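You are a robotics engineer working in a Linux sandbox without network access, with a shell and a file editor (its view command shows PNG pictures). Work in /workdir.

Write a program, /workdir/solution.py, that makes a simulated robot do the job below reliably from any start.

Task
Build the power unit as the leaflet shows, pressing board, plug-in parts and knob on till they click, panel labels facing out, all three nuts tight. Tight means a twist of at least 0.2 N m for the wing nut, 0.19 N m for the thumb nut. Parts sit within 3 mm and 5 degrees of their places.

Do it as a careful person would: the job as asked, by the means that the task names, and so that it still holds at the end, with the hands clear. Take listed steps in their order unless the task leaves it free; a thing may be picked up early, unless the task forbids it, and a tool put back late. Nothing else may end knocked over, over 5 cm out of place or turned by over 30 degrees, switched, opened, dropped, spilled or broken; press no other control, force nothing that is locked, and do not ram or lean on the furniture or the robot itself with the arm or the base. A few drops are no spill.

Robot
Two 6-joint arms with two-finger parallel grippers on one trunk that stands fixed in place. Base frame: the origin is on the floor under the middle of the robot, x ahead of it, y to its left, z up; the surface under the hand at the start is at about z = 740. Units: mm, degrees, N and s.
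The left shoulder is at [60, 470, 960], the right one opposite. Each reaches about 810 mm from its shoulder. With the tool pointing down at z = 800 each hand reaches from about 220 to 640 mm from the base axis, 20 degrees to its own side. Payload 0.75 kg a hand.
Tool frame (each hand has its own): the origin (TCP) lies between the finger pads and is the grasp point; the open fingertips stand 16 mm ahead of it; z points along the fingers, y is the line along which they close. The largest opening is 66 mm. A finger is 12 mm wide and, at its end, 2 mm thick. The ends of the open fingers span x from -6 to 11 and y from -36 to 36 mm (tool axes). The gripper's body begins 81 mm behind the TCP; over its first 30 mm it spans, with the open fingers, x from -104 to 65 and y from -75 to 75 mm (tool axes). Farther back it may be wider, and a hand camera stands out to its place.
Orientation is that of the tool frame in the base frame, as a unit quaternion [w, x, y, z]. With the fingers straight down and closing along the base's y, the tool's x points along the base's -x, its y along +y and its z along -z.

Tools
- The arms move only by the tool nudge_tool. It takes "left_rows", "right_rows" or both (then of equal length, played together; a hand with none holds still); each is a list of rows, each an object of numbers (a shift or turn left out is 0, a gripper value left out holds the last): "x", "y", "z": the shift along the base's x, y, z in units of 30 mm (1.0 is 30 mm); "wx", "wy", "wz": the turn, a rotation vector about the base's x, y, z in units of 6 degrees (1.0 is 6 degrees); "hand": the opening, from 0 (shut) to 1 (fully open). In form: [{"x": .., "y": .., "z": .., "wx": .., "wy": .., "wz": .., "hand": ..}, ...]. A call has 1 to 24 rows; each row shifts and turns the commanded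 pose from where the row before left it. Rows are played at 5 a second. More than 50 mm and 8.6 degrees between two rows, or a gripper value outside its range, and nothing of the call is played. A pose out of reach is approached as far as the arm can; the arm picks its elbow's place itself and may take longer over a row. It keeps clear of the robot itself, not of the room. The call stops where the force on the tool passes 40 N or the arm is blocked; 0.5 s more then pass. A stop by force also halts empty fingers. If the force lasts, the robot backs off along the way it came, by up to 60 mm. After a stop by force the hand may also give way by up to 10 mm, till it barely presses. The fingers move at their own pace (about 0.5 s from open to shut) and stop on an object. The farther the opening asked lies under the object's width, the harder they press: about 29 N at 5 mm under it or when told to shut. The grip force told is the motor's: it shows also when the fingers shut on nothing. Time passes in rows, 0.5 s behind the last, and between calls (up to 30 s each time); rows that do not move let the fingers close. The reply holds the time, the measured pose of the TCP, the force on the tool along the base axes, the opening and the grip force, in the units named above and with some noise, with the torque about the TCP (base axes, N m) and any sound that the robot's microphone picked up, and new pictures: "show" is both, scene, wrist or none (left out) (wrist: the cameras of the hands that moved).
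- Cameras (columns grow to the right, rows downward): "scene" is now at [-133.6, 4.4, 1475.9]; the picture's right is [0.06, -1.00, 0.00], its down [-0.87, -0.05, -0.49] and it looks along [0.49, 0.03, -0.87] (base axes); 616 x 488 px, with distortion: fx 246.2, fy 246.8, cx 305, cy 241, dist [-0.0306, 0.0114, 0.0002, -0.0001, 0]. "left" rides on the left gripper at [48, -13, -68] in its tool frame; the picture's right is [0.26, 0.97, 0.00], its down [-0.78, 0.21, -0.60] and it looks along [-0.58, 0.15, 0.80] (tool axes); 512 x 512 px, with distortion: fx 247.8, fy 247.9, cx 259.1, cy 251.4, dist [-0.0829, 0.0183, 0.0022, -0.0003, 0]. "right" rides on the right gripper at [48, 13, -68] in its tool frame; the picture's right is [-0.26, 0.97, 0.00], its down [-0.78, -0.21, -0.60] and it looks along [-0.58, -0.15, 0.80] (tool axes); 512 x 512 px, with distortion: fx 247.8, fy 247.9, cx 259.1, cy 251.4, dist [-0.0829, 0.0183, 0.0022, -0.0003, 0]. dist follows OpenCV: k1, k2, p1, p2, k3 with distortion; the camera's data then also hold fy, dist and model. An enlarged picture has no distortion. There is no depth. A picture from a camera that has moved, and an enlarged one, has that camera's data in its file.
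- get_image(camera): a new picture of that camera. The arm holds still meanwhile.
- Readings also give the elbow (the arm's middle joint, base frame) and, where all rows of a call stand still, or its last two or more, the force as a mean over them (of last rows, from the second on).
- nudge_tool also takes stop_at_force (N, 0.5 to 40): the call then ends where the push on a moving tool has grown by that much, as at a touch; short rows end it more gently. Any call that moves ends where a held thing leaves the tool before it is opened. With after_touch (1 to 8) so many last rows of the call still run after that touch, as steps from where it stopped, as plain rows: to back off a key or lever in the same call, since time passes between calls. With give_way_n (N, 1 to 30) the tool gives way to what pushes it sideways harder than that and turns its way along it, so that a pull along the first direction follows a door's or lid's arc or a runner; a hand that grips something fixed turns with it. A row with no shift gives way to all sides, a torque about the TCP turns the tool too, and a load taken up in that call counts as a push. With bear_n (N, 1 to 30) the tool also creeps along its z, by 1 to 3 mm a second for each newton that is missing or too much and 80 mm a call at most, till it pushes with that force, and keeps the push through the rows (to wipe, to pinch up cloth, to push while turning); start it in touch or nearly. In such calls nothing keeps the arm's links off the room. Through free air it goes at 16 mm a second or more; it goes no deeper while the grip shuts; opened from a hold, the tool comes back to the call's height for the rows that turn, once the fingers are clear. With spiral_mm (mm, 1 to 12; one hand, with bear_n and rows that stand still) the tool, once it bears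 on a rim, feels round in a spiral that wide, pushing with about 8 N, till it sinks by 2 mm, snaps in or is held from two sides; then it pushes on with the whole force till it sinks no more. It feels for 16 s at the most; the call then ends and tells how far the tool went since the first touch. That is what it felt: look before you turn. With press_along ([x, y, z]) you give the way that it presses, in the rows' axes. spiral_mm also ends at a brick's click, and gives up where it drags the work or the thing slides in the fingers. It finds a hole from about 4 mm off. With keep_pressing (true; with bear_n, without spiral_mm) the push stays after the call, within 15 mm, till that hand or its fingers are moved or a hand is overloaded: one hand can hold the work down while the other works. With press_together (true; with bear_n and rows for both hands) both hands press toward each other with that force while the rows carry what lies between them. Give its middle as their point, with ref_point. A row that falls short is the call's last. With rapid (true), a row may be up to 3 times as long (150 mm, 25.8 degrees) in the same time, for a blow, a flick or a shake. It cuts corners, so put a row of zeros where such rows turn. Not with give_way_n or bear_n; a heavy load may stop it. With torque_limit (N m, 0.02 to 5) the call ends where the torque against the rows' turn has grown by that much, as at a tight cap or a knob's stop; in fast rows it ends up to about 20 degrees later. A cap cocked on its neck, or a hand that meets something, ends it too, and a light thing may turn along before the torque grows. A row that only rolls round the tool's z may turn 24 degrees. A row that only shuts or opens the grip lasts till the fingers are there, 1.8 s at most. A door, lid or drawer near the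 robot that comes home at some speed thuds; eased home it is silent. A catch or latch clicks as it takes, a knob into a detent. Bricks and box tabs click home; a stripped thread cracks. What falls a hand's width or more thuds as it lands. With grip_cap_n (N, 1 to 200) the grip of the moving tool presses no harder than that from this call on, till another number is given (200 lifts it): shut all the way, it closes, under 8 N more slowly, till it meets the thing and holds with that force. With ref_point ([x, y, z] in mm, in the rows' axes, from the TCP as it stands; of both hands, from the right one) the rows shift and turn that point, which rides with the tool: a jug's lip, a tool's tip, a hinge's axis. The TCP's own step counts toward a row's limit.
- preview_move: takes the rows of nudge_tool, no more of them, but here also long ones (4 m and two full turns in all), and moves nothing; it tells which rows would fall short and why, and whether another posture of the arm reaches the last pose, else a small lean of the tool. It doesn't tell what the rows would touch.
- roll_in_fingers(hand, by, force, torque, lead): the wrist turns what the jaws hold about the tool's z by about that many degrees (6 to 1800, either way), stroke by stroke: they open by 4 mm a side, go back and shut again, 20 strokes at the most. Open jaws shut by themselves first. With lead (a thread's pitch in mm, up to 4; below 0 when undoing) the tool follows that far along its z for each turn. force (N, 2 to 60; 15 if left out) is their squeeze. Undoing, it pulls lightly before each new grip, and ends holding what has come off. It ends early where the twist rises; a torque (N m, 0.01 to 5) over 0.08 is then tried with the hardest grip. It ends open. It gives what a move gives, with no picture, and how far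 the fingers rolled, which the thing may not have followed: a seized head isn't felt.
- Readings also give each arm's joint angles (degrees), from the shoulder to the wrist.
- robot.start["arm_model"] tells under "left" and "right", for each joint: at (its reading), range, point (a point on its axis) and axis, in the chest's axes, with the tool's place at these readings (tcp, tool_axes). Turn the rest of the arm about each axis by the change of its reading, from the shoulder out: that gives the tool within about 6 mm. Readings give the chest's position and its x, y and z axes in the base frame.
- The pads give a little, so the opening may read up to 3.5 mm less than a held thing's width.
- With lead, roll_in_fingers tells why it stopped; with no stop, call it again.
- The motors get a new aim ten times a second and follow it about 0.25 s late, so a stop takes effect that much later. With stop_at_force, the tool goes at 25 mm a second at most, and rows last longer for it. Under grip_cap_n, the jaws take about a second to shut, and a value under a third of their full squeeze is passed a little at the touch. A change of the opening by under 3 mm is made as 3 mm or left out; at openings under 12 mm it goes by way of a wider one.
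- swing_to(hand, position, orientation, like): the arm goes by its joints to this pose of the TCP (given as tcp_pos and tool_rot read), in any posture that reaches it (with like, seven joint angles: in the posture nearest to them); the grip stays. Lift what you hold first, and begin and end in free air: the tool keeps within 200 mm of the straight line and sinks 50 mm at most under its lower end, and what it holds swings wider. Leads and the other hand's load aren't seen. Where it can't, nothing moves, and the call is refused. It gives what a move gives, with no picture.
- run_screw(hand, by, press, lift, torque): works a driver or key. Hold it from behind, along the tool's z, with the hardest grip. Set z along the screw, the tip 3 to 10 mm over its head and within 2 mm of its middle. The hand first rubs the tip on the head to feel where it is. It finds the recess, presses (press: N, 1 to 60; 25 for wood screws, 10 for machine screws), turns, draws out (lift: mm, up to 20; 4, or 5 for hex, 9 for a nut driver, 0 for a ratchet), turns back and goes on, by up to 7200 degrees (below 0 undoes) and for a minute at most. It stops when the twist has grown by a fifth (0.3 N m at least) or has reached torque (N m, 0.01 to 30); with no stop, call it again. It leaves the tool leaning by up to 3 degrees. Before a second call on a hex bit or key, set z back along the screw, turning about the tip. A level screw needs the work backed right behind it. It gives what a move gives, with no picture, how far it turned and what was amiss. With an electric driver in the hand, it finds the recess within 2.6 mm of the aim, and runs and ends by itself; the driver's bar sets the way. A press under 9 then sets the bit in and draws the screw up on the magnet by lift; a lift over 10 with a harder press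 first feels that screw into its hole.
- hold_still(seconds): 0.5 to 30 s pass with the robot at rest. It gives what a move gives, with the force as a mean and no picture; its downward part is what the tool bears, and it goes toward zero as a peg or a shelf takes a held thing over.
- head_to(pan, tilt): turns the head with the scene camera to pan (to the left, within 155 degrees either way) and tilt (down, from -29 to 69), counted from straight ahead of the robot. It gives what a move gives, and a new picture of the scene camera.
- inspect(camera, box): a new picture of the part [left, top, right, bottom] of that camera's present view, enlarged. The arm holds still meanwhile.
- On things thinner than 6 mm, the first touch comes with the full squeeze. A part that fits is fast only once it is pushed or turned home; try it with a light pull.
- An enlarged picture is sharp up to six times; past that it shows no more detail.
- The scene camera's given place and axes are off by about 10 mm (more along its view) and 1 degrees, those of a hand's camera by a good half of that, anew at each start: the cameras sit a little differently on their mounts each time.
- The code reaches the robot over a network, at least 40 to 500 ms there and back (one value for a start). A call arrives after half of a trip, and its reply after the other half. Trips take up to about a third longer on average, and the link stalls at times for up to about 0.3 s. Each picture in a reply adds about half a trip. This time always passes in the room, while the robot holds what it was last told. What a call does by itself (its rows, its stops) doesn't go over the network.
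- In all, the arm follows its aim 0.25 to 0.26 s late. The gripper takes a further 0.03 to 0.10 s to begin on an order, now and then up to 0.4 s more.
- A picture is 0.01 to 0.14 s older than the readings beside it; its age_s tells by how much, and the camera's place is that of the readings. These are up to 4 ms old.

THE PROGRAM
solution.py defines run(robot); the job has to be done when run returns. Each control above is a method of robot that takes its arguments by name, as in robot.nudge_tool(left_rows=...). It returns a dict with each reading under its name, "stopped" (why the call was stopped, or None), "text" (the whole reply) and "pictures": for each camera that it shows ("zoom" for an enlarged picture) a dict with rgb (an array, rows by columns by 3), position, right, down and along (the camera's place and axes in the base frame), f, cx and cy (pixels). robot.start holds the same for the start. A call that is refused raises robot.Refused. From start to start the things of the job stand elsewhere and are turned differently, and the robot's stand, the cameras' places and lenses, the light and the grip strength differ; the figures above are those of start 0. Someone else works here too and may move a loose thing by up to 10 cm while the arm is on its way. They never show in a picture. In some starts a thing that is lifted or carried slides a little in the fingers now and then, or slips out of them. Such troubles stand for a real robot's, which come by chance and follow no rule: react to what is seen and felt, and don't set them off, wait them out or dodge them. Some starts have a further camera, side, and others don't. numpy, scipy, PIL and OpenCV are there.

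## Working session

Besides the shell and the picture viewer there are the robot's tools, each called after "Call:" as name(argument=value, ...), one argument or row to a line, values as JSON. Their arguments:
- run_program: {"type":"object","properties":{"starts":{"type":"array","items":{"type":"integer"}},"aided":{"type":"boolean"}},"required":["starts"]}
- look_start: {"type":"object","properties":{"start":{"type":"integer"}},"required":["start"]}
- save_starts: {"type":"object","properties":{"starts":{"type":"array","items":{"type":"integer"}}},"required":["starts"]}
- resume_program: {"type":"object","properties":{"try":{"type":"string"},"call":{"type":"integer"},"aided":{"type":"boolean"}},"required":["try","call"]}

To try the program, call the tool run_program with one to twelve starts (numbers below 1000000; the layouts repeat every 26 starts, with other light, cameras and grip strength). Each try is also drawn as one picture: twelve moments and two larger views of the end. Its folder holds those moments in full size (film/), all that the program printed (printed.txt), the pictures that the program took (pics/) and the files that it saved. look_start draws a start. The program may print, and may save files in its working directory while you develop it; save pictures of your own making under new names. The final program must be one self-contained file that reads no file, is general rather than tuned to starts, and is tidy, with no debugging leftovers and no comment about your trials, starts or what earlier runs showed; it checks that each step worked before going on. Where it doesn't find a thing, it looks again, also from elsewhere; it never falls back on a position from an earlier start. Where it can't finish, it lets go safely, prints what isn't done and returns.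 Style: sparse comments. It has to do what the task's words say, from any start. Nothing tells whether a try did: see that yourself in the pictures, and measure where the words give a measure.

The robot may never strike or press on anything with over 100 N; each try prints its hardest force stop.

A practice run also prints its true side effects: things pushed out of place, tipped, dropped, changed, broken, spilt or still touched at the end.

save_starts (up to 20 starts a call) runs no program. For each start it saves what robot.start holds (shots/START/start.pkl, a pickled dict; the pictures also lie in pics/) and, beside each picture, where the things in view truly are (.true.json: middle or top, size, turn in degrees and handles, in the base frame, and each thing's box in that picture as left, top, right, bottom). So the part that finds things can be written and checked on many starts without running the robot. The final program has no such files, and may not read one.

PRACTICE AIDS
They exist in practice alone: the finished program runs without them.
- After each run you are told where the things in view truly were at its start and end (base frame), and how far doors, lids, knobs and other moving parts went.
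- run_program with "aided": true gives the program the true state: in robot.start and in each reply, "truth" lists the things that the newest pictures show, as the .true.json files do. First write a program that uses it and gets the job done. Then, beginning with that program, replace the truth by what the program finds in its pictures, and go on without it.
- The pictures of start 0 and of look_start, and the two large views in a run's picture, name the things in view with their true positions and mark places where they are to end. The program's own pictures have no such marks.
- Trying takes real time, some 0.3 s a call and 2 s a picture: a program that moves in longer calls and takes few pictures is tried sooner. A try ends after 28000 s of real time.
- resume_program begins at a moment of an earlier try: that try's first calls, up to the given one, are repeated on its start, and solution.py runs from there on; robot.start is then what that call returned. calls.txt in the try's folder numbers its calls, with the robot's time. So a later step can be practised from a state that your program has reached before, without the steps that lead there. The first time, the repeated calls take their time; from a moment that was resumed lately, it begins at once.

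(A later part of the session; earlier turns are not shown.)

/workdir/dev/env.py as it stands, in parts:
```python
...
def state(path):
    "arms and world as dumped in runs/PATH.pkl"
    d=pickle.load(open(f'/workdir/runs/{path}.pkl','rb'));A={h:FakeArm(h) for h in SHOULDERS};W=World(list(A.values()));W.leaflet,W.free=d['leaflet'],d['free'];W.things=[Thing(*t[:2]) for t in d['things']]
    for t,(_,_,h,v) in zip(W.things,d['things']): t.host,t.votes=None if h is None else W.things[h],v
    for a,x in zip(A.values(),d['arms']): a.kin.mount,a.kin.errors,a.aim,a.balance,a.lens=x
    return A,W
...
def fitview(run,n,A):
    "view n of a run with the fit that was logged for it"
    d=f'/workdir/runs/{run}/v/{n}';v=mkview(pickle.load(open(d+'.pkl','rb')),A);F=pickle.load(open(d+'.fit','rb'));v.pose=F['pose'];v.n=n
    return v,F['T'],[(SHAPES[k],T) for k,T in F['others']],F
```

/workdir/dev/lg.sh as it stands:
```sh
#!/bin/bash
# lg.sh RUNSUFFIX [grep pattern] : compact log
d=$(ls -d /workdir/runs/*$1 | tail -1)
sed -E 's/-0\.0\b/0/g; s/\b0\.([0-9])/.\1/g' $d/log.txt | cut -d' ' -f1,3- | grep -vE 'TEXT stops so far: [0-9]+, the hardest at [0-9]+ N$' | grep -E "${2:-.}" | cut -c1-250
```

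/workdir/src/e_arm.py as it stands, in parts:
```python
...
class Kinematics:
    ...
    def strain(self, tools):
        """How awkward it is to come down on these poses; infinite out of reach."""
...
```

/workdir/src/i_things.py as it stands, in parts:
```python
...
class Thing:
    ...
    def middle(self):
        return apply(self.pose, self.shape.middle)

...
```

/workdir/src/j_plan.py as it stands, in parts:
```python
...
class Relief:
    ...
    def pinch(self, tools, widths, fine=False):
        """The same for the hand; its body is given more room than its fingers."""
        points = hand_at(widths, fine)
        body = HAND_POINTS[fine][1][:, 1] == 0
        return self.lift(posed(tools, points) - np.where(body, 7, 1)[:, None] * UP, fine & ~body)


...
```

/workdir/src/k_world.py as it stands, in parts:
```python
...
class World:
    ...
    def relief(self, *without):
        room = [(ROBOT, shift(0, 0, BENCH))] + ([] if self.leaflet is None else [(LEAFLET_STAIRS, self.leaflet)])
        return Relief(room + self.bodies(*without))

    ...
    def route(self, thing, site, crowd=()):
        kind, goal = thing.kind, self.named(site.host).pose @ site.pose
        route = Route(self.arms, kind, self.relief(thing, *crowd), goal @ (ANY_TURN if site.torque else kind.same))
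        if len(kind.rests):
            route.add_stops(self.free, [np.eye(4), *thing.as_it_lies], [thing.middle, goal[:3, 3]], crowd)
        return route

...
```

```bash
cd /workdir && cat src/f_motion.py src/d_vision.py
```

```text
# ---------------------------------------------------------------- moving an arm with soft, sticky joints

STIFFNESS = np.array([43, 265, 227, 78, 37, 10.4]) * 1000
SAG = np.array([0, 0.133, 0.11, 0, 0, 0]) * DEG / 1000
PLAY = np.array([0.13, 0.0, 0.38, 0.17, 0.15, 0.2]) * DEG
OPENING = 66.0
ROW_UNITS = np.repeat((30, 6 * DEG), 3)
DOWN = ry(np.pi)
CLEAR_SIGHT = unit(np.array([0, -0.4, 1]))
PARK = np.array([0, -20, 115, 0, 85, 0]) * DEG


class Trouble(Exception):
    """A step did not go as planned."""


class Stopped(Trouble):
    """The robot ended a move early."""


class Arm:
    def __init__(self, robot, side):
        self.robot, self.side, self.shoulder = robot, side, shift(SHOULDERS[side])
        self.heard, self.twists, self.balance, self.lens = "", [], np.ones(3, np.float32), None
        self.note(robot.start)
        self.kin = Kinematics(side)
        self.aim = self.q + self.lead(self.q, 0)

    def nominal(self, q):
        return chain(self.shoulder, q)[-1]

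    def note(self, reply):
        q = np.delete(reply[self.side + "_joint angles"], 2) * DEG
        q[[0, 3, 5]] *= -1 if self.side == "left" else 1
        frames = chain(self.shoulder, q)
        J = jacobian(frames, frames[-1, :3, 3])[:3]
        miss = reply[self.side + "_tcp_pos"] - frames[-1, :3, 3]
        self.reply, self.q = reply, q + J.T @ np.linalg.solve(J @ J.T + 250 ** 2 * np.eye(3), miss)
        self.width = reply[self.side + "_width"]
        self.heard += "".join(line for line in reply["text"].splitlines() if line.startswith("heard"))

    @property
    def tool(self):
        return self.kin.tool(self.q)

    @property
    def clicked(self):
        return "click" in self.heard or "snap" in self.heard

    @property
    def parked(self):
        return abs(self.q - PARK).max() < 5 * DEG

    @property
    def squeezing(self):
        return self.reply[self.side + "_grasp_force"] > 8

    @property
    def torque(self):
        return self.reply[self.side + "_wrist_torque"][2]

    def lead(self, q, way):
        """How far the aim lies ahead of joints that move this way."""
        torque = gravity(chain(self.shoulder, q))
        return way * (PLAY + (0, 0.1 * DEG / 1000 * max(torque[1], 2000), 0, 0, 0, 0)) - SAG * torque

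    def leverage(self, q):
        """The motion of the pads per motion of the joints."""
        frames = chain(self.kin.base, q + self.kin.bent(q))
        return jacobian(frames, apply(frames[-1], PAD))

    def nudge(self, steps, width=None, **options):
        rows = [dict(zip(("x", "y", "z", "wx", "wy", "wz"), (step / ROW_UNITS).tolist())) for step in steps]
        if width is not None:
            rows[0]["hand"] = float(np.clip(width / OPENING, 0, 1))
        for i in range(0, len(rows), 24):
            self.note(self.robot.nudge_tool(**{self.side + "_rows": rows[i:i + 24]}, **options))
            if self.reply["stopped"] or "out of reach" in self.reply["text"]:
                self.aim = self.q + self.lead(self.q, 0)
                raise Stopped(f"the {self.side} arm fell short ({self.reply['stopped'] or 'out of reach'})")

    def grip(self, width, **options):
        self.nudge(np.zeros((2, 6)), width, **options)

    def play(self, path, width=None, push=None, **options):
        """Leads the joints through the path, a row each; with `push`, against something, with a force and torque each."""
        steps, last, T = [], self.q, self.nominal(self.aim)
        rest = self.lead(last, 0)
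        way = np.clip((self.aim - last - rest) / (self.lead(last, 1) - rest), -1, 1)
        if push is not None:
            way = np.sign(push[0] @ self.leverage(last)) * (0, push[0][2] != 0, 0, 0, 0, push[0][5] != 0)
        for i, q in enumerate(path):
            way = np.clip(way + (q - last) / (0.03 * DEG), -1, 1)
            aim = q + self.lead(q, way) + (0 if push is None else push[i] @ self.leverage(q) / STIFFNESS)
            last, before, T = q, T, self.nominal(aim)
            step = offset(before, T)
            parts = int(max(norm(step[:3]) / 48, norm(step[3:]) / (8.5 * DEG))) + 1
            steps += [step / parts] * parts
        self.nudge(steps, width, **options)
        self.aim = self.q + self.lead(self.q, way) if push is None else aim

    def bear(self, force, torque=0.0):
        """Presses down and twists clockwise (N mm) where the hand stands."""
        self.play([self.q] * 2, push=[np.array([0, 0, -force, 0, 0, -torque])] * 2)

    def jiggle(self, twist):
        """Bears down lightly while it leans to all sides in turn, and twists to and fro."""
        pushes = [(1.5 * np.cos(a), 1.5 * np.sin(a), -3, 0, 0, 6000 * twist * np.sin(1.5 * a)) for a in np.arange(12) * 60 * DEG]
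        self.play([self.q] * 13, push=np.array([*pushes, (0, 0, -2, 0, 0, 0)]))

    def stroke(self, T, axis, relief):
        """The joint path that turns the hand from T clockwise about the upright axis, as far as it goes."""
        tools = np.array([about(axis, rz(-a * DEG)) @ T for a in range(0, 335, 5)])
        good = (slack(self.kin.rough_joints(tools)) > 0) & (relief.pinch(tools, 36, True) < 3)
        return np.array([self.kin.joints(T) for T in tools[:np.argmin(np.r_[good, False])]])

    def twist(self, path):
        """Turns on along the path, bearing down lightly. Returns the twist beyond that of free running, N m."""
        self.play(path, push=[np.array([0, 0, -1.5, 0, 0, -1])] * len(path))
        self.twists.append(self.torque)
        readings, free = self.twists[-1:], np.median(self.twists)
        while len(readings) < 4 and np.mean(readings) > free + 0.16:
            self.nudge(np.zeros((1, 6)))
            readings.append(self.torque)
            log("readings", np.array(readings) * 100, free)  #D
        return np.mean(readings) - free

    def creep(self, move, free=True):
        """Shifts the hand without turning its aim, which it follows far more steadily."""
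        before, frames = self.q, chain(self.shoulder, self.q)
        gain = self.leverage(self.q) @ np.linalg.inv(jacobian(frames, frames[-1, :3, 3]))
        step, rows = np.linalg.solve(gain[:3, :3], move), int(norm(move) / 4) + 1
        self.aim = joints_for(inv(self.shoulder) @ shift(step) @ self.nominal(self.aim))
        self.nudge([np.r_[step / rows, 0, 0, 0]] * rows)
        if free:
            way = np.sign(self.q - before) * (abs(self.q - before) > 0.15 * DEG)
            self.aim = self.q + np.clip(self.aim - self.q, *(self.lead(self.q, np.where(way, way, k)) for k in (-1, 1)))

    def paced(self, path, speed=40.0):
        """The dense joint path in rows of at most `speed` mm, easing in and out."""
        path = np.array(path)
        poses = [self.nominal(q) for q in path]
        steps = np.array([offset(a, b) for a, b in zip(poses, poses[1:])])
        length = np.r_[0, np.cumsum(np.maximum(norm(steps[:, :3], axis=1) / speed, norm(steps[:, 3:], axis=1) / (7.4 * DEG)))]
        n = int(length[-1] + 1) + (length[-1] > 0.5)
        pace = np.minimum(np.minimum(np.arange(n), np.arange(n)[::-1]) + 0.5, 1)
        at = np.cumsum(pace) / pace.sum() * length[-1]
        return np.array([np.interp(at, length, joint) for joint in path.T]).T

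    def follow(self, path, width=None, speed=40.0):
        self.play(self.paced(path, speed), width)

    def swing(self, q, width=None):
        self.follow(np.linspace(self.q, q, 20), width)

    def line(self, start, end, step):
        d = offset(start, end)
        n = int(max(norm(d[:3]) / step, norm(d[3:]) / (6 * DEG))) + 1
        return [self.kin.joints(moved(start, d * k / n)) for k in range(1, n + 1)]

    def slide(self, T, speed=12.0, width=None):
        self.play(self.line(self.tool, T, speed), width)

    def rise(self, height, speed=12.0):
        self.slide(raised(self.tool, height), speed)

    def miss(self, T, points):
        """How far sideways these points of the tool are from where T puts them."""
        return norm((apply(T, points) - apply(self.tool, points))[..., :2], axis=-1).max()

    def bearings(self, T):
        out = unit((T - self.shoulder)[:3, 3] * (1, 1, 0))
        return np.array([out, np.cross(UP, out), UP])

    def aloft(self, T, height, reserve):
        return shift((reserve, reserve, height) @ self.bearings(T)) @ T

    def poise(self, T, point, slant=1.0):
        """Comes down over T on a slant, so that no joint has to turn back through its play."""
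        if self.tool[2, 3] < T[2, 3] + 24:
            self.slide(self.aloft(T, 32, 3.5 * slant))
        self.slide(self.aloft(T, 17, 2.2 * slant), 8)
        self.close_in(self.aloft(T, 7, 0.7 * slant), point)

    def close_in(self, T, point):
        axes, radius = self.bearings(T), norm((T - self.shoulder)[:2, 3])
        out, side, up = axes @ (apply(T, point) - apply(self.tool, point))
        if -0.1 < side < 0.4:
            side = 0
        else:
            side += (np.sign(side) * PLAY[0] - self.aim[0] + self.q[0]) * radius * (0.8 if side > 0 else 0.5)
        self.creep((min(out, 0), side, min(up, 0)) @ axes)

    def sink(self, steps):
        """Goes straight down by these steps; True if the hand is held up."""
        short = 0.0
        for step in steps:
            height = self.tool[2, 3]
            self.creep(-step * UP, free=False)
            short = max(0.7 * short + 0.9 * step - height + self.tool[2, 3], 0)
            if short > 2.3:
                return True
        return False

    def travel(self, T, relief, width=None, load=np.zeros((0, 3))):
        """Takes the hand and its load over everything to T."""
        points = np.vstack([hand_at(self.width), hand_at(width or 0), load])
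        ends = np.array([self.q, self.kin.joints(T)])
        drawn_in = np.where((1, 0, 0, 0, 0, 1), ends, PARK)
        for straight, corners in ((True, ends), (False, ends), (False, [ends[0], *drawn_in, ends[1]])):
            way = [q for a, b in zip(corners, corners[1:])
                   for q in np.linspace(a, b, 3 + int((abs(b - a) * (30, 30, 25, 12, 12, 8)).max()))]
            poses = np.array([self.kin.tool(q) for q in way])
            if straight:
                poses[:, :3, 3] = np.linspace(poses[0, :3, 3], T[:3, 3], len(poses))
            lift = np.maximum(relief.lift(posed(poses, points)) + 16, 0)
            z = np.pad(poses[:, 2, 3] + np.minimum(lift, 170), 1)
            z = np.max([z[2:], z[1:-1], z[:-2]], 0)
            poses[:, 2, 3] = np.minimum(np.maximum.accumulate(z), np.maximum.accumulate(z[::-1])[::-1])
            path = np.array([self.q, *self.line(self.tool, poses[0], 15), *map(self.kin.joints, poses[1:]),
                             *self.line(poses[-1], T, 15)])
            if lift.max() < 170 and slack(path).min() > -7 * DEG and abs(np.diff(path, axis=0)).max() < 25 * DEG:
                break
        path[:, 1] = np.minimum(path[:, 1], HIGHEST[1])
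        if poses[0, 2, 3] > self.tool[2, 3] + 25:
            start = len(self.line(self.tool, poses[0], 15))
            self.follow(path[:start + 1], speed=25)
            path = np.vstack([self.q, path[start:]])
        self.follow(path, width, 30 if len(load) else 40)

    def watch(self, point):
        """Turns the camera to the point from near the shoulder."""
        postures = [np.r_[heading(point - self.shoulder[:3, 3]), np.array([-35, 120, 0, pitch, 0]) * DEG] for pitch in range(20, 90, 3)]
        self.swing(max(postures, key=lambda q: unit(apply(inv(self.kin.tool(q) @ self.kin.eye), point)) @ CLEAR_SIGHT))

    def close_view(self, points, margin):
        """An enlarged picture of these points and `margin` mm around them."""
        p = apply(inv(self.tool @ self.kin.eye), points)
        p[:, 2] = np.maximum(p[:, 2], 0.6 * norm(p[:, :2], axis=1))
        pixels = np.clip(cv2.projectPoints(p, 0 * UP, 0 * UP, *self.lens)[0][:, 0], 0, 512)
        half = np.clip(np.ptp(pixels, axis=0).max() / 2 + margin * self.lens[0][0, 0] / p[:, 2].mean(), 50, 256)
        middle = np.clip((pixels.min(0) + pixels.max(0)) / 2, half, 512 - half)
        return self.picture([*(middle - half), *(middle + half)] if half < 215 else None)

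    def picture(self, box=None):
        if box is None:
            picture = self.robot.get_image(camera=self.side)["pictures"][self.side]
            self.lens = lens_of(picture)
        else:
            picture = self.robot.inspect(camera=self.side, box=[int(b) for b in box])["pictures"]["zoom"]
        view = View(picture)
        view.arm, view.width = self, self.width
        view.q = joints_for(inv(self.shoulder) @ view.read @ inv(MOUNTS[self.side]))
        return self.locate(view)

    def locate(self, view):
        view.tool = self.kin.tool(view.q)
        view.pose, view.hand = view.tool @ self.kin.eye, finger_bodies(view.tool, view.width)
        return view


# ---------------------------------------------------------------- fitting shapes to pictures

SHAPE_ERROR = 0.035


def contrast(brightness):
    return 0.6 * (brightness + 0.03) ** -0.4


def lens_of(picture):
    f, dist = picture["f"], picture.get("dist")
    return (np.array([[f, 0, picture["cx"] - 0.5], [0, f, picture["cy"] - 0.5], [0, 0, 1]]),
            np.zeros(5) if dist is None else np.array(dist, float))


class View:
    """An undistorted picture with the pose of its camera."""

    def __init__(self, picture):
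        K, dist = lens_of(picture)
        self.rgb, self.f, self.c = np.ascontiguousarray(picture["rgb"], np.uint8), K[0, 0], K[:2, 2]
        if dist.any():
            self.rgb = cv2.undistort(self.rgb, K, dist)
        self.read = shift(picture["position"])
        axes = np.array([picture["right"], picture["down"], picture["along"]]).T
        self.read[:3, :3] = Rotation.from_matrix(axes).as_matrix()
        self.pose, self.hand, self.shape, self.codes = self.read, [], None, None
        self.size = np.array(self.rgb.shape[1::-1])
        self.blurred = {}

    def copy(self, pose):
        view = copy.copy(self)
        view.pose, view.hand, view.blurred = pose, [], {}
        return view

    def features(self, sigma):
        if sigma not in self.blurred:
            self.blurred[sigma] = cv2.GaussianBlur(cv2.transform(np.float32(self.rgb), OPPONENT), (0, 0), sigma)
        return self.blurred[sigma]

    def project(self, points):
        p = apply(inv(self.pose), points)
        return p[..., :2] / np.maximum(p[..., 2:], 1.0) * self.f + self.c

    def rays(self, pixels):
        xy = (np.asarray(pixels, float) - self.c) / self.f
        return unit(np.concatenate([xy, np.ones_like(xy[..., :1])], -1)) @ self.pose[:3, :3].T

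    def inside(self, pixels, margin=4):
        return ((pixels > margin) & (pixels < self.size - 1 - margin)).all(-1)

    def scale(self, point):
        """Pixels per mm at that point."""
        return self.f / max(apply(inv(self.pose), point)[2], 20.0)

    def sample(self, pixels, sigma):
        p = pixels.astype(np.float32)
        return cv2.remap(self.features(sigma), p[..., 0], p[..., 1], cv2.INTER_LINEAR,
                         borderMode=cv2.BORDER_REPLICATE)


class Outline:
    """Points on the edges of a posed shape that a view should show, with the step in colour at each."""

    def __init__(self, view, shape, T, others=(), count=900):
        self.view, self.points = view, np.zeros((0, 3))
        eye = view.pose[:3, 3]
        front = (shape.planes[:, :3] @ apply(inv(T), eye) + shape.planes[:, 3] > 0)[shape.faces].sum(1)
        edge = np.flatnonzero((front == 1) | (front == 2) & ~shape.smooth)
        a, b = shape.a[edge], shape.b[edge]
        ends = np.r_[0, np.cumsum(norm(b - a, axis=1))]
        along = np.interp((np.arange(6000) + 0.5) * ends[-1] / 6000, ends, np.arange(len(ends)))
        e = along.astype(int)
        points, tangents = a[e] + (b - a)[e] * (along - e)[:, None], unit(b - a)[e]
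        pixels = view.project(apply(T, points))
        run = view.project(apply(T, points + 0.1 * tangents)) - pixels
        length = np.cumsum(norm(run, axis=1) * ends[-1] / 600 * view.inside(pixels))
        i = np.flatnonzero(np.diff(length // max(length[-1] / count, 2.5), prepend=0) > 0)
        n, pixels, run = len(i), pixels[i], unit(run[i])
        across = np.c_[-run[:, 1], run[:, 0]]
        rays = view.rays(np.vstack([pixels - 1.2 * across, pixels + 1.2 * across, pixels]))
        depth, colour, normal, who = cast([(shape, T), *others], eye, rays)
        reach = norm(apply(T, points[i]) - eye, axis=1)
        depth, colour, who = depth.reshape(3, n), colour.reshape(3, n), who.reshape(3, n)
        covered = (depth[2] < reach - 0.7) | ((who[:2] > 0) & (depth[:2] < reach - 3)).any(0)
        crease = ((normal[:n] * normal[n:2 * n]).sum(1) < 0.8) | (who[0] != who[1])
        rise = np.where(colour[:2] == COLOUR["finger"], 1, normal[:2 * n, 2].reshape(2, n))
        look = LOOKS[colour[:2]] * np.interp(rise, (-1, 0, 0.7, 1), (0.4, 0.55, 0.9, 1))[..., None]
        step = (look[1] - look[0]) * contrast(look[..., :1].mean(0))
        keep = ~covered & (crease | (colour[0] != colour[1]))
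        signed = (norm(step, axis=1) > 0.13) & ((colour[:2] != COLOUR["metal"]).all(0) | (norm(step, axis=1) > 0.3))
        self.points, self.tangents = points[i][keep], tangents[i][keep]
        self.step, self.signed = unit(step[keep]).astype(np.float32), signed[keep]
        self.weight = np.where(self.signed, 1.0, np.where(colour[0] != colour[1], 0.6, 0.2)[keep])
        self.edge, self.along = edge[e[i]][keep], (along - e)[i][keep]

    def __len__(self):
        return len(self.points)

    def place(self, T):
        """Pixels, normals in the picture and the pixels' motion along them per motion of the pose."""
        view, world = self.view, apply(T, self.points)
        pixels = view.project(world)
        run = unit(view.project(world + 0.1 * self.tangents @ T[:3, :3].T) - pixels)
        across = np.c_[-run[:, 1], run[:, 0]]
        z = np.maximum((world - view.pose[:3, 3]) @ view.pose[:3, 2], 1.0)[:, None]
        pull = np.c_[across * view.f, -(across * (pixels - view.c)).sum(1)] / z @ view.pose[:3, :3].T
        return pixels, across, np.c_[pull, np.cross(world - T[:3, 3], pull)]

    def response(self, pixels, across, reach, pitch):
        """How much like the expected edge the picture is, 0 to 1, at steps along each normal."""
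        steps = np.arange(-reach - 1, reach + 2) * pitch
        line = self.view.sample(pixels[:, None] + steps[None, :, None] * across[:, None], max(0.9, 0.6 * pitch))
        change = (line[:, 2:] - line[:, :-2]) * contrast(line[..., :1].mean(1, keepdims=True))
        size = np.sqrt(np.einsum("ijk,ijk->ij", change, change))
        toward = np.maximum(np.einsum("ijk,ik->ij", change, self.step), 0)
        size = np.where(self.signed[:, None], toward * toward / (size + 1e-6), size)
        return size / (size + np.where(self.signed, 0.06, 0.04)[:, None].astype(np.float32))

    def match(self, T, reach, pitch, spread):
        """Offset of the likeliest edge at each point, its strength, and the motion matrix."""
        pixels, across, J = self.place(T)
        r = self.response(pixels, across, reach + 1, pitch)
        left, mid, right = r[:, :-2], r[:, 1:-1], r[:, 2:]
        steps = np.arange(-reach, reach + 1) * pitch
        rank = np.where((mid >= left) & (mid > right), mid ** 2 * np.exp(-0.5 * (steps / spread) ** 2), 0)
        i, k = np.arange(len(r)), rank.argmax(1)
        left, mid, right = left[i, k], mid[i, k], right[i, k]
        fine = np.clip(0.5 * (left - right) / (left - 2 * mid + right - 1e-9), -0.5, 0.5)
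        strength = np.clip((mid - 0.15) / 0.35, 0, 1) * (rank[i, k] > 0) * self.view.inside(pixels, 2)
        return steps[k] + fine * pitch, strength, J

    def slide(self, T, reach):
        """The shift in the picture, within reach pixels, at which the outline matches best."""
        pitch = 1 if reach < 10 else 2 if reach < 36 else 3 if reach < 66 else 5
        n = int(reach / pitch) + 1
        f = self.view.features(max(0.9, 0.6 * pitch))[::pitch, ::pitch]
        g = np.concatenate([cv2.Sobel(f, -1, 1, 0), cv2.Sobel(f, -1, 0, 1)], 2) / 4 * contrast(f[..., :1])
        g /= np.sqrt(np.einsum("ijk,ijk->ij", g, g))[..., None] + 0.08
        g = np.pad(g, ((n, n + 1), (n, n + 1), (0, 0)))
        pixels, across, _ = self.place(T)
        across, total = across.astype(np.float32), np.zeros((2 * n + 1, 2 * n + 1), np.float32)
        chosen = np.flatnonzero(self.view.inside(pixels, 0))
        chosen = chosen[::len(chosen) // 250 + 1]
        for i, (u, v) in zip(chosen, np.rint(pixels[chosen] / pitch).astype(int)):
            patch = g[v:v + 2 * n + 1, u:u + 2 * n + 1]
            if self.signed[i]:
                total += np.maximum(patch @ np.outer(across[i], self.step[i]).ravel(), 0) ** 2
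            else:
                total += self.weight[i] * (patch[..., 0] * across[i, 0] + patch[..., 3] * across[i, 1]) ** 2
        far = (np.arange(-n, n + 1) / n) ** 2
        total *= 1 - 0.08 * (far[:, None] + far[None])
        v, u = np.unravel_index(total.argmax(), total.shape)
        return (np.array([u, v]) - n) * pitch, total[v, u] / (self.weight[chosen].sum() + 1e-6)


class Fit:
    """A pose found in pictures, with the share of the outline that was seen and its information matrix."""

    def __init__(self, pose, score=0.0, info=None, count=0):
        self.pose, self.score, self.count = pose, score, count
        self.info = np.zeros((6, 6)) if info is None else info


def spread(xy, z, tilt, yaw):
    """Information matrix of a pose known to these mm and degrees."""
    return np.diag(1 / np.array([xy, xy, z, tilt * DEG, tilt * DEG, yaw * DEG]) ** 2)


def blunt(info, limit):
    """The information that is left when an error with the information `limit` is added."""
    return info - info @ np.linalg.solve(info + limit, info)


def fit(views, shape, T, prior, others=(), search=0.0, catch=3.0, count=700, start=None):
    """Pose of the shape near T. The outline is slid up to `search` mm, then drawn to edges within `catch` mm."""
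    views = views if isinstance(views, list) else [views]
    expected, T = T, T if start is None else start

    def outlines():
        found = [Outline(v, v.shape or shape, T, [*others, *v.hand], count) for v in views]
        return [o for o in found if len(o) >= 12]

    lines = outlines()
    if lines and search:
        view = lines[0].view
        middle = apply(T, lines[0].points.mean(0))
        slid = view.project(middle) + lines[0].slide(T, min(search * view.scale(middle), 150))[0]
        ray, eye = view.rays(slid), view.pose[:3, 3]
        pull = prior[:3, :3] @ ray
        T = shift(eye + ray * (pull @ (middle - eye)) / (pull @ ray) - middle) @ T
        lines = outlines()
    if not lines:
        return Fit(expected)
    scale = lines[0].view.scale(apply(T, lines[0].points.mean(0)))
    wide, drawn_at = max(catch * scale, 3.0), T
    for width in [*np.geomspace(wide, 2.5, 3 + int(2 * np.log2(wide / 2.5))), 2.5, 2.5]:
        d = offset(drawn_at, T)
        if norm(d[:3]) + norm(d[3:]) * shape.radius > (4.0 if width > 2.5 else 1.0):
            lines, drawn_at = outlines(), T
            if not lines:
                return Fit(expected)
        pitch = 1 if width < 9 else 2 if width < 20 else 3
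        matches = [o.match(T, int(width / pitch + 1), pitch, 0.7 * width) for o in lines]
        error, strength, J = (np.concatenate(x) for x in zip(*matches))
        weight = np.concatenate([o.weight for o in lines])
        trust = 1 / (max(weight.sum() / (120 * len(lines)), 1) * (0.25 * width) ** 2
                     + weight.sum() / len(lines) * (SHAPE_ERROR * scale) ** 2)
        d, back = np.zeros(6), prior @ offset(T, expected)
        for soft in (0.8, 0.45, 0.3):
            w = trust * weight * strength / (1 + ((error - J @ d) / (soft * width)) ** 2) ** 2
            info = (J * w[:, None]).T @ J
            d = np.linalg.solve(info + prior, J.T @ (w * error) + back)
        T = moved(T, d)
    seen = strength / (1 + ((error - J @ d) / 1.5) ** 4)
    return Fit(T, float(weight @ seen / weight.sum()), info, len(weight))
```

```bash
cd /workdir && dev/lg.sh 037_start11 | awk '$1>=1217' | head -14; echo; dev/lg.sh 037_start15 | awk '$1>=1497' | head -24; echo; dev/lg.sh 037_start19 | awk '$1>=89' | head -20; cat dev/sheet.py; ls runs/037_start14 | head -30; sed -n 805,812p runs/037_start14/calls.txt | cut -c1-200
```

```text
1217 sight lid .96 .96 522 [-.2 .4 -.1 -.2 .4 -.2]
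1217 check [-.6 -.6 .3 .0 -.1 -.1] 
1217 #### STATE 17 knob
1217 == pick knob 2.15 right 24 30.08
1220 sight knob .64 .92 403 [-.9 -.4 .8 .1 0 -.7]
1224 at [-1.0 .3 -.7 -.3 -.6 .6]
1225 grip 23.00 30.90
1227 held .67 478 [.5 .1 .3 -.1 -.3 -.1] 23.00
1227 put inf True [447.3 213.8 811.8]
1227 !!! TROUBLE no place for the knob as it is held
1229 put inf True [447.3 213.8 811.8]
1229 !!! TROUBLE no place for the knob as it is held
1231 put inf True [447.3 213.8 811.8]
1231 !!! TROUBLE no place for the knob as it is held

1497 unit .78 171 [-5.6 -1.0 .0 0 .3 -1.8]
1497 == pick thumb nut .99 left 25.50 19.97
1499 sight thumb nut .77 .75 477 [.5 -.7 -1.0 .1 0 .4]
1503 at [.5 .0 -.7 .1 .1 -.1]
1504 grip 23.80 32.70
1506 held .74 575 [-.4 .1 -.1 .0 .0 0] 23.80
1506 put 1.24 False [384.0 44.0 740.0]
1508 held .74 576 [.0 0 0 .0 .0 0] 23.80
1514 down True [-1.3 -.2 .0 -.4 .0 0]
1517 == pick thumb nut .01 left 25.50 .81
1519 sight thumb nut .78 .76 489 [-.9 -1.4 -.3 .0 .0 3.9]
1524 at [-4.7 -8.4 1.1 -1.7 -1.7 -3.7]
1525 grip 23.30 32.90
1527 held .79 609 [-.7 .1 -.2 .1 .2 0] 23.30
1527 put inf True [468.0 113.0 809.7]
1527 !!! TROUBLE no place for the thumb nut as it is held
1529 put inf True [468.0 113.0 809.7]
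1529 !!! TROUBLE no place for the thumb nut as it is held
1531 put inf True [468.0 113.0 809.7]
1531 !!! TROUBLE no place for the thumb nut as it is held
1533 Traceback (most recent call last):
 File "solution.py", line 8, in run
   J.sites=STEPS[i:];dump(H,i);J.build(STEPS[i])
                               ~~~~~~~^^^^^^^^^^

89 sight seat .76 .97 555 [0 -.3 -.8 -.5 .2 -.5]
89 check [.5 -.1 0 .0 .0 .0] 
89 #### STATE 1 board
89 == pick board 2.98 right 22 9.98
94 sight board .89 .64 534 [.7 .2 -.7 -.2 .2 0]
100 at [.7 -1.4 2.4 -.3 .4 -.1]
101 grip 23.10 32.90
103 held .78 475 [-.5 1.0 -.6 -.5 .1 0] 23.10
103 put 2.59 False [420.0 -56.0 740.0]
105 held .78 472 [-.1 0 .1 .0 .2 .0] 23.10
109 down True [.6 .9 7.8 .7 -.4 .3]
109 !!! TROUBLE something is in the way of the board
111 put inf True [456.3 112.2 751.1]
111 !!! TROUBLE no place for the board as it is held
113 put inf True [456.3 112.2 751.1]
113 !!! TROUBLE no place for the board as it is held
115 Traceback (most recent call last):
 File "solution.py", line 8, in run
   J.sites=STEPS[i:];dump(H,i);J.build(STEPS[i])
                               ~~~~~~~^^^^^^^^^^
import sys,glob,cv2,os;sys.path.insert(0,'/workdir/dev')
from vis import *
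d=sorted(glob.glob(f'/workdir/runs/*{sys.argv[1]}'))[-1];sz=int(sys.argv[2]);N=sorted(int(os.path.basename(f)[:-4]) for f in glob.glob(d+'/v/*.pkl'));ims=[]
for a in sys.argv[3:]:
    lo,hi=map(int,(a+'-'+a).split('-')[:2])
    for n in N:
        if lo<=n<=hi:
            if os.path.exists(f'{d}/v/{n}.jpg'): ims.append(cv2.imread(f'{d}/v/{n}.jpg')[...,::-1])
            else: im=bright(cv2.imdecode(pickle.load(open(f'{d}/v/{n}.pkl','rb'))['jpg'],1),.7);cv2.putText(im,str(n),(3,20),0,.7,(255,255,0),2);ims.append(im)
save('c1',grid(ims,min(len(ims),1600//sz),(sz,sz)));print(len(ims))
calls.txt
film
film.png
log.txt
pics
printed.txt
solution.py
state128.pkl
state156.pkl
state186.pkl
state509.pkl
state542.pkl
state56.pkl
state594.pkl
state665.pkl
state715.pkl
state789.pkl
state841.pkl
state870.pkl
state92.pkl
v
805 1048.8 s get_image
806 1050.0 s nudge_tool
807 1050.9 s nudge_tool
808 1051.7 s nudge_tool
809 1052.5 s nudge_tool
810 1053.4 s nudge_tool
811 1054.4 s nudge_tool
812 1054.5 s inspect
```

```bash
cd /workdir && cat dev/env.py; sed -n 1,110p src/e_arm.py | grep -n "def \|^[A-Z]"; grep -n "def strain" -A12 src/e_arm.py; grep -n "def slack" -A4 src/e_arm.py
```

```text
import glob,pickle,json,sys,time
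for _f in sorted(glob.glob('/workdir/src/*.py')): exec(compile(open(_f).read(),_f,'exec'))
sys.path.insert(0,'/workdir/dev')
from vis import stitch,save,grid,bright,plot
np.set_printoptions(precision=2,suppress=True,linewidth=200)
def draw(view,bodies,others=(),im=None,k=1,g=.7,col=None):
    if im is None: im=cv2.resize(bright(view.rgb,g),None,fx=k,fy=k,interpolation=cv2.INTER_CUBIC)
    for i,(s,T) in enumerate(bodies):
        if len(s.a)==0: continue
        o=Outline(view,s,T,[b for j,b in enumerate(bodies) if j!=i]+list(others),2500)
        if not len(o): continue
        for p,sg in zip(o.place(T)[0],o.signed):
            cv2.circle(im,tuple(int(x) for x in ((p+.5)*k-.5)*16),10,col or ((255,0,0) if sg else (255,0,255)),-1,cv2.LINE_AA,4)
    return im
def lab(im,t):
    im=np.ascontiguousarray(im);cv2.putText(im,str(t),(3,16),0,.55,(0,0,0),4);cv2.putText(im,str(t),(3,16),0,.55,(255,255,0),1);return im
def ortho(views,poses,x0,x1,y0,y1,z,k=6,step=10,g=.8):
    Y,X=np.mgrid[y1:y0:-1/k,x0:x1:1/k];ims=[]
    for v,T in zip(views,poses):
        uv=v.project(apply(T,np.stack([X,Y,X*0+z],-1))).astype(np.float32)
        im=cv2.remap(v.rgb,uv[...,0],uv[...,1],cv2.INTER_CUBIC).astype(np.float32);im[~v.inside(uv)]=np.nan;ims.append(im)
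    im=bright(np.nan_to_num(np.nanmedian(ims,0) if len(ims)>1 else ims[0]),g)
    for x in np.arange(np.ceil(x0/step)*step,x1,step):
        cv2.putText(im,'%g'%x,(int((x-x0)*k)-8,12),0,.4,(255,255,0),1)
        for y in np.arange(np.ceil(y0/step)*step,y1,step):
            cv2.drawMarker(im,(int(round((x-x0)*k)),int(round((y1-y)*k))),(255,0,0),0,5);cv2.putText(im,'%g'%y,(0,int((y1-y)*k)+4),0,.4,(255,255,0),1)
    return im
def tune(make,P,free,views,poses,priors=None,others=None,it=(4,3,2.5,2.5),sig=1.5):
    """fit shape parameters and one pose per view"""
    P=dict(P);poses=list(poses);p0=list(poses);P0=dict(P)
    for width in it:
        sh=make(P);alt=[make({**P,k:P[k]+.01}) for k in free];n=len(free);N=n+6*len(views)
        H=np.zeros((N,N));g=np.zeros(N);sc=[]
        H[:n,:n]=np.eye(n)/sig**2;g[:n]=[(P0[k]-P[k])/sig**2 for k in free]
        for i,(v,T) in enumerate(zip(views,poses)):
            o=Outline(v,sh,T,others[i] if others else getattr(v,'hand',()),2500);s=slice(n+6*i,n+6*i+6)
            pr=spread(30,30,10,10) if priors is None else priors
            H[s,s]+=pr;g[s]+=pr@offset(T,p0[i])
            if len(o)<10: continue
            e,st,J=o.match(T,int(width+1),1,.7*width);A=np.zeros((len(e),N));A[:,s]=J
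            for j,a in enumerate(alt):
                dp=((a.a-sh.a)[o.edge]*(1-o.along[:,None])+(a.b-sh.b)[o.edge]*o.along[:,None])/.01
                A[:,j]=((dp@T[:3,:3].T)*J[:,:3]).sum(1)
            w=o.weight*st/(1+(e/(.5*width))**2)**2*.3
            H+=(A*w[:,None]).T@A;g+=A.T@(w*e);sc.append(o.weight@(st/(1+(e/1.5)**4))/o.weight.sum())
        d=np.linalg.solve(H,g)
        for j,k in enumerate(free): P[k]+=d[j]
        poses=[moved(T,d[n+6*i:n+6*i+6]) for i,T in enumerate(poses)]
    sd=np.sqrt(np.diag(np.linalg.inv(H)))
    print('scores',np.array(sc));print(', '.join(f'{k}={P[k]:.2f}'+('?' if sd[j]>.3 else '') for j,k in enumerate(free)))
    return P,poses
def truth(s):
    T={}
    for t in json.load(open(f'/workdir/shots/{s}/pics/000_scene.true.json'))['things']: T[t['name']+('2' if t['name'] in T else '')]=t
    return T
def readpose(r,h):
    q=r[h+'_tool_rot'];T=shift(r[h+'_tcp_pos']);T[:3,:3]=Rotation.from_quat([*q[1:],q[0]]).as_matrix();return T
class FakeArm:
    def __init__(s,side): s.balance=np.ones(3);s.side=side;s.kin=Kinematics(side);s.shoulder=shift(SHOULDERS[side])
    locate=Arm.locate
def mkview(l,A):
    v=View.__new__(View);v.rgb=cv2.imdecode(l['jpg'],1);v.f,v.c,v.read,v.q,v.width=l['f'],l['c'],l['read'],l['q'],l['width']
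    v.size=np.array(v.rgb.shape[1::-1]);v.blurred={};v.shape=v.codes=None;v.arm=A[l['side']];return v.arm.locate(v)
def packview(v,**k): return dict(side=v.arm.side,jpg=cv2.imencode('.png',v.rgb)[1],f=v.f,c=v.c,read=v.read,q=v.q,width=v.width,**k)
def survey_data(s):
    L=pickle.load(open(glob.glob(f'/workdir/runs/01[78]_start{s}/log.pkl')[0],'rb'));A={h:FakeArm(h) for h in SHOULDERS}
    try:
        for h,(m,e) in pickle.load(open(f'/workdir/dev/cal{s}.pkl','rb')).items(): A[h].kin.mount,A[h].kin.errors=m,e
    except FileNotFoundError: pass
    return A,[mkview(l,A) for l in L]
U=np.array([1,1,1,57.3,57.3,57.3])
def closeups():
    L,C=pickle.load(open('/workdir/runs/019_start18/log.pkl','rb'));A={h:FakeArm(h) for h in SHOULDERS};Z={}
    for h,(m,e) in C.items(): A[h].kin.mount,A[h].kin.errors=m,e
    for l in L: v=mkview(l,A);v.P=l.get('P');Z.setdefault(l['tag'],[]).append(v)
    return A,Z
def run_views(suffix,lo=0,hi=55,A=None):
    d=sorted(glob.glob(f'/workdir/runs/*{suffix}'))[-1];A=A or {h:FakeArm(h) for h in SHOULDERS};V=[]
    for n in sorted(int(os.path.basename(f)[:-4]) for f in glob.glob(d+'/v/*.pkl')):
        if lo<=n<=hi: V.append(mkview(pickle.load(open(f'{d}/v/{n}.pkl','rb')),A));V[-1].n=n
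    return A,V
NOTES=[]
def note(*a): NOTES.extend(a)
def log(*a): pass
def snap(*a): pass
def load_world(s,A=None):
    C,TH,lf,fr=pickle.load(open(f'/workdir/dev/W{s}.pkl','rb'));A=A or [FakeArm(h) for h in SHOULDERS]
    for a in A: a.kin.mount,a.kin.errors=C[a.side]
    W=World(A);W.things=[Thing(n,T) for n,T in TH];W.leaflet,W.free=lf,fr;return W
def checkpoint(*a): pass
def state(path):
    "arms and world as dumped in runs/PATH.pkl"
    d=pickle.load(open(f'/workdir/runs/{path}.pkl','rb'));A={h:FakeArm(h) for h in SHOULDERS};W=World(list(A.values()));W.leaflet,W.free=d['leaflet'],d['free'];W.things=[Thing(*t[:2]) for t in d['things']]
    for t,(_,_,h,v) in zip(W.things,d['things']): t.host,t.votes=None if h is None else W.things[h],v
    for a,x in zip(A.values(),d['arms']): a.kin.mount,a.kin.errors,a.aim,a.balance,a.lens=x
    return A,W
def wrap(a): return (a+np.pi)%(2*np.pi)-np.pi
def fitview(run,n,A):
    "view n of a run with the fit that was logged for it"
    d=f'/workdir/runs/{run}/v/{n}';v=mkview(pickle.load(open(d+'.pkl','rb')),A);F=pickle.load(open(d+'.fit','rb'));v.pose=F['pose'];v.n=n
    return v,F['T'],[(SHAPES[k],T) for k,T in F['others']],F
5:SHOULDERS = {"left": np.array([60.0, 470.0, 960.0]), "right": np.array([60.0, -470.0, 960.0])}
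6:MOUNTS = {"left": shift(47.52, -12.33, -68.22) @ turn((-0.54383, -0.41802, 1.26411)),
8:AXES = (2, 1, 1, 2, 1, 2)
9:LINKS = np.array([(0, 0, 0), (59.55, 0, 300), (0, 0, 200), (0, 0, 100), (0, 0, 104.75), (0, 0, 95)])
10:UPPER_ARM, FOREARM, HAND = norm(LINKS[1]), 300.0, 199.75
11:CRANK = np.arctan2(LINKS[1, 0], LINKS[1, 2])
12:LOWEST = np.array([-165, -55, 30, -115, 12, -166]) * DEG
13:HIGHEST = np.array([165, 68.5, 145, 115, 118, 166]) * DEG
14:WEIGHTS = np.array([0, 7.8, 3.2, 4.1, 1.1, 8.3])
15:CENTRES = np.array([(0, 0, 0), (21, 0, 226), (0, 0, 106), (0, 7, 51), (-11, 0, 47), (-18, 0, 6)])
18:def chain(base, q):
27:def jacobian(frames, point):
32:def gravity(frames):
38:def joints_for(T):
53:def slack(q):
65:    def __init__(self, side):
69:    def base(self):
73:    def eye(self):
76:    def causes(self, q):
79:    def bent(self, q):
82:    def tool(self, q):
85:    def rough_joints(self, T):
88:    def joints(self, T):
92:    def strain(self, tools):
101:    def camera(self, q):
92:    def strain(self, tools):
93-        """How awkward it is to come down on these poses; infinite out of reach."""
94-        q, above = self.rough_joints(tools), self.rough_joints(raised(tools, 60))
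95-        elbow, pitch = np.moveaxis(np.minimum(q, above)[..., (2, 4)], -1, 0) / DEG
96-        room = np.minimum(slack(q), slack(above)) / DEG
97-        cost = ((np.maximum(55 - elbow, 0) / 25) ** 3 + (np.maximum(35 - pitch, 0) / 30) ** 2
98-                + np.maximum(6 - room, 0) / 20 + np.maximum(elbow - 120, 0) / 50 + 0.01 * q[..., 5] ** 2)
99-        return np.where(room > 0, cost, np.inf)
100-
101-    def camera(self, q):
102-        """The camera's pose, and its motion per error."""
103-        frames = chain(self.base, q + self.bent(q))
104-        T = frames[-1] @ self.eye
53:def slack(q):
54-    """The angle left to the nearest joint limit."""
55-    return np.minimum(q - LOWEST, HIGHEST - q).min(-1)
56-
57-
```

```bash
cd /workdir && cat > dev/t1.py <<'E'
exec(open('/workdir/dev/env.py').read())
for run,st,n,i in (('037_start11',1217,1227,17),('037_start15',1477,1527,19)):
    A,W=state(f'{run}/state{st}')
    v,T,others,F=fitview(run,n,A)
    G=inv(T)@F['tool'];print(G,v.q/DEG, T)
    th=[t for t in W.things if t.name==STEPS[i].part and not t.host][0]
    r=W.route(th,STEPS[i]);print(len(r.stops),np.isfinite(r.worth).sum())
    stops=r.stops.reshape(-1,4,4);tools=stops@G
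    print(np.isfinite(v.arm.kin.strain(tools)).sum(),np.sort(r.relief.pinch(tools,30))[:5], stops[0])
E
python3 dev/t1.py; python3 dev/sheet.py 037_start15 400 1497 1519 1527
```

```text
[[ 0.84  0.26 -0.48  5.29]
 [ 0.22 -0.97 -0.13  1.54]
 [-0.5  -0.   -0.87 19.12]
 [ 0.    0.    0.    1.  ]] [39.83 61.78 46.75  3.71 39.71 -4.17] [[ -0.88   0.47  -0.01 575.5 ]
 [ -0.47  -0.88  -0.01 -18.82]
 [ -0.01   0.     1.   761.19]
 [  0.     0.     0.     1.  ]]
30 30
324 [0.09 0.09 0.09 0.09 0.09] [[  1.   0.   0. 420.]
 [  0.   1.   0.   0.]
 [  0.   0.   1. 740.]
 [  0.   0.   0.   1.]]
[[ 0.97 -0.26 -0.02 -1.5 ]
 [-0.26 -0.97  0.    0.57]
 [-0.02  0.   -1.   15.52]
 [ 0.    0.    0.    1.  ]] [-52.33  51.01  67.7   -1.53  64.11  -9.98] [[ -0.91  -0.42   0.03 380.08]
 [  0.42  -0.91  -0.01  50.21]
 [  0.03  -0.     1.   743.91]
 [  0.     0.     0.     1.  ]]
30 30
287 [1.72 1.72 1.72 1.72 1.72] [[  1.   0.   0. 404.]
 [  0.   1.   0.  -8.]
 [  0.   0.   1. 740.]
 [  0.   0.   0.   1.]]
3
```

View /workdir/pics/c1.png

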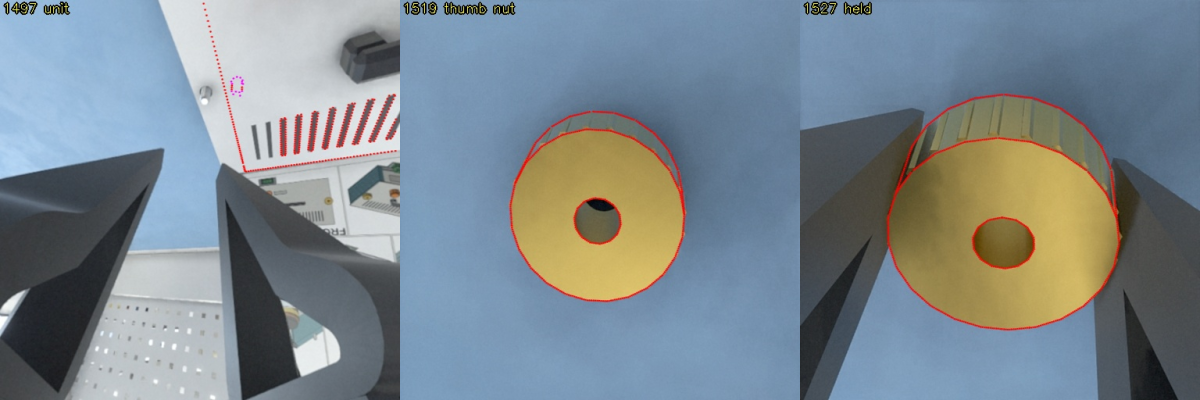

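```bash
cd /workdir && dev/lg.sh 037_start15 | awk '$1>=1477 && $1<=1497'; dev/lg.sh 037_start19 | awk '$1<=56' | cut -d' ' -f2- | tr '\n' ' '; python3 - <<'E'
exec(open('/workdir/dev/env.py').read())
A,W=state('037_start19/state89')
print([(t.name[:5],*t.middle[:2].round().astype(int).tolist()) for t in W.things])
E
python3 dev/sheet.py 037_start19 520 94 103 105; ls runs/037_start19/film
```

```text
1477 #### STATE 19 thumb nut
1477 == pull left [-52.0 30.0 .0] []
1479 unit .88 179 [.2 .0 .1 -.2 .1 .0]
1483 at [.3 .2 .2 -.1 .3 -.1]
1484 grip 5.20 33.00
1485 drag 4.16 3.46 [-1.2 -2.2 -.1 .0 -.3 -.2] 5.20
1486 drag 9.63 3.59 [-2.7 -4.7 .1 .1 .1 -.6] 5.20
1487 drag 15.34 3.66 [-4.1 -7.2 -.1 0 .1 -.9] 5.20
1488 drag 21.98 3.50 [-5.7 -9.8 .1 -.1 .1 -1.4] 5.20
1489 drag 28.98 3.25 [-6.9 -12.0 -.1 -.1 .1 -1.7] 5.20
1490 drag 35.81 3.05 [-8.2 -14.3 .1 -.3 .1 -1.9] 5.20
1491 drag 43.25 2.69 [-9.3 -16.2 .1 -.1 .2 -1.6] 5.20
1492 drag 51.50 2.12 [-10.5 -18.1 -.1 0 .3 -2.1] 5.20
1493 drag 59.52 2.00 [-11.3 -19.6 .1 -.4 .0 -2.1] 5.20
1497 unit .78 171 [-5.6 -1.0 .0 0 .3 -1.8]
1497 == pick thumb nut .99 left 25.50 19.97
lid 98/13 board 58 chass 82 seat 90 lid 97/14 board 58 chass 82 seat 95 rack 83/33 fuse  88 trans 76 relay 80/18 capac 78/76 capac 76/23 termi 80 knob 86 choke 69 thumb 82/73 thumb 74 disc 92/52 fan 84/55 heat  76 wing  76 #### STATE 0 seat == pick seat .01 left 20 .83 [('lid', 344, 493), ('board', 525, -76), ('chass', 442, 152), ('seat', 489, 233), ('rack', 502, 457), ('front', 482, 456), ('rear ', 522, 457), ('fuse ', 293, -75), ('fuse', 275, -75), ('fuse', 311, -74), ('trans', 579, 232), ('relay', 460, -232), ('capac', 369, -352), ('capac', 416, -149), ('termi', 302, 6), ('knob', 477, -305), ('choke', 353, -286), ('thumb', 237, -147), ('thumb', 228, 202), ('disc',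 293, 84), ('fan', 610, -292), ('heat ', 258, -210), ('wing ', 538, -217)]
3
00_0s.png
01_12s.png
02_29s.png
03_41s.png
04_56s.png
05_71s.png
06_77s.png
07_119s.png
08_132s.png
09_148s.png
10_165s.png
11_183s.png
```

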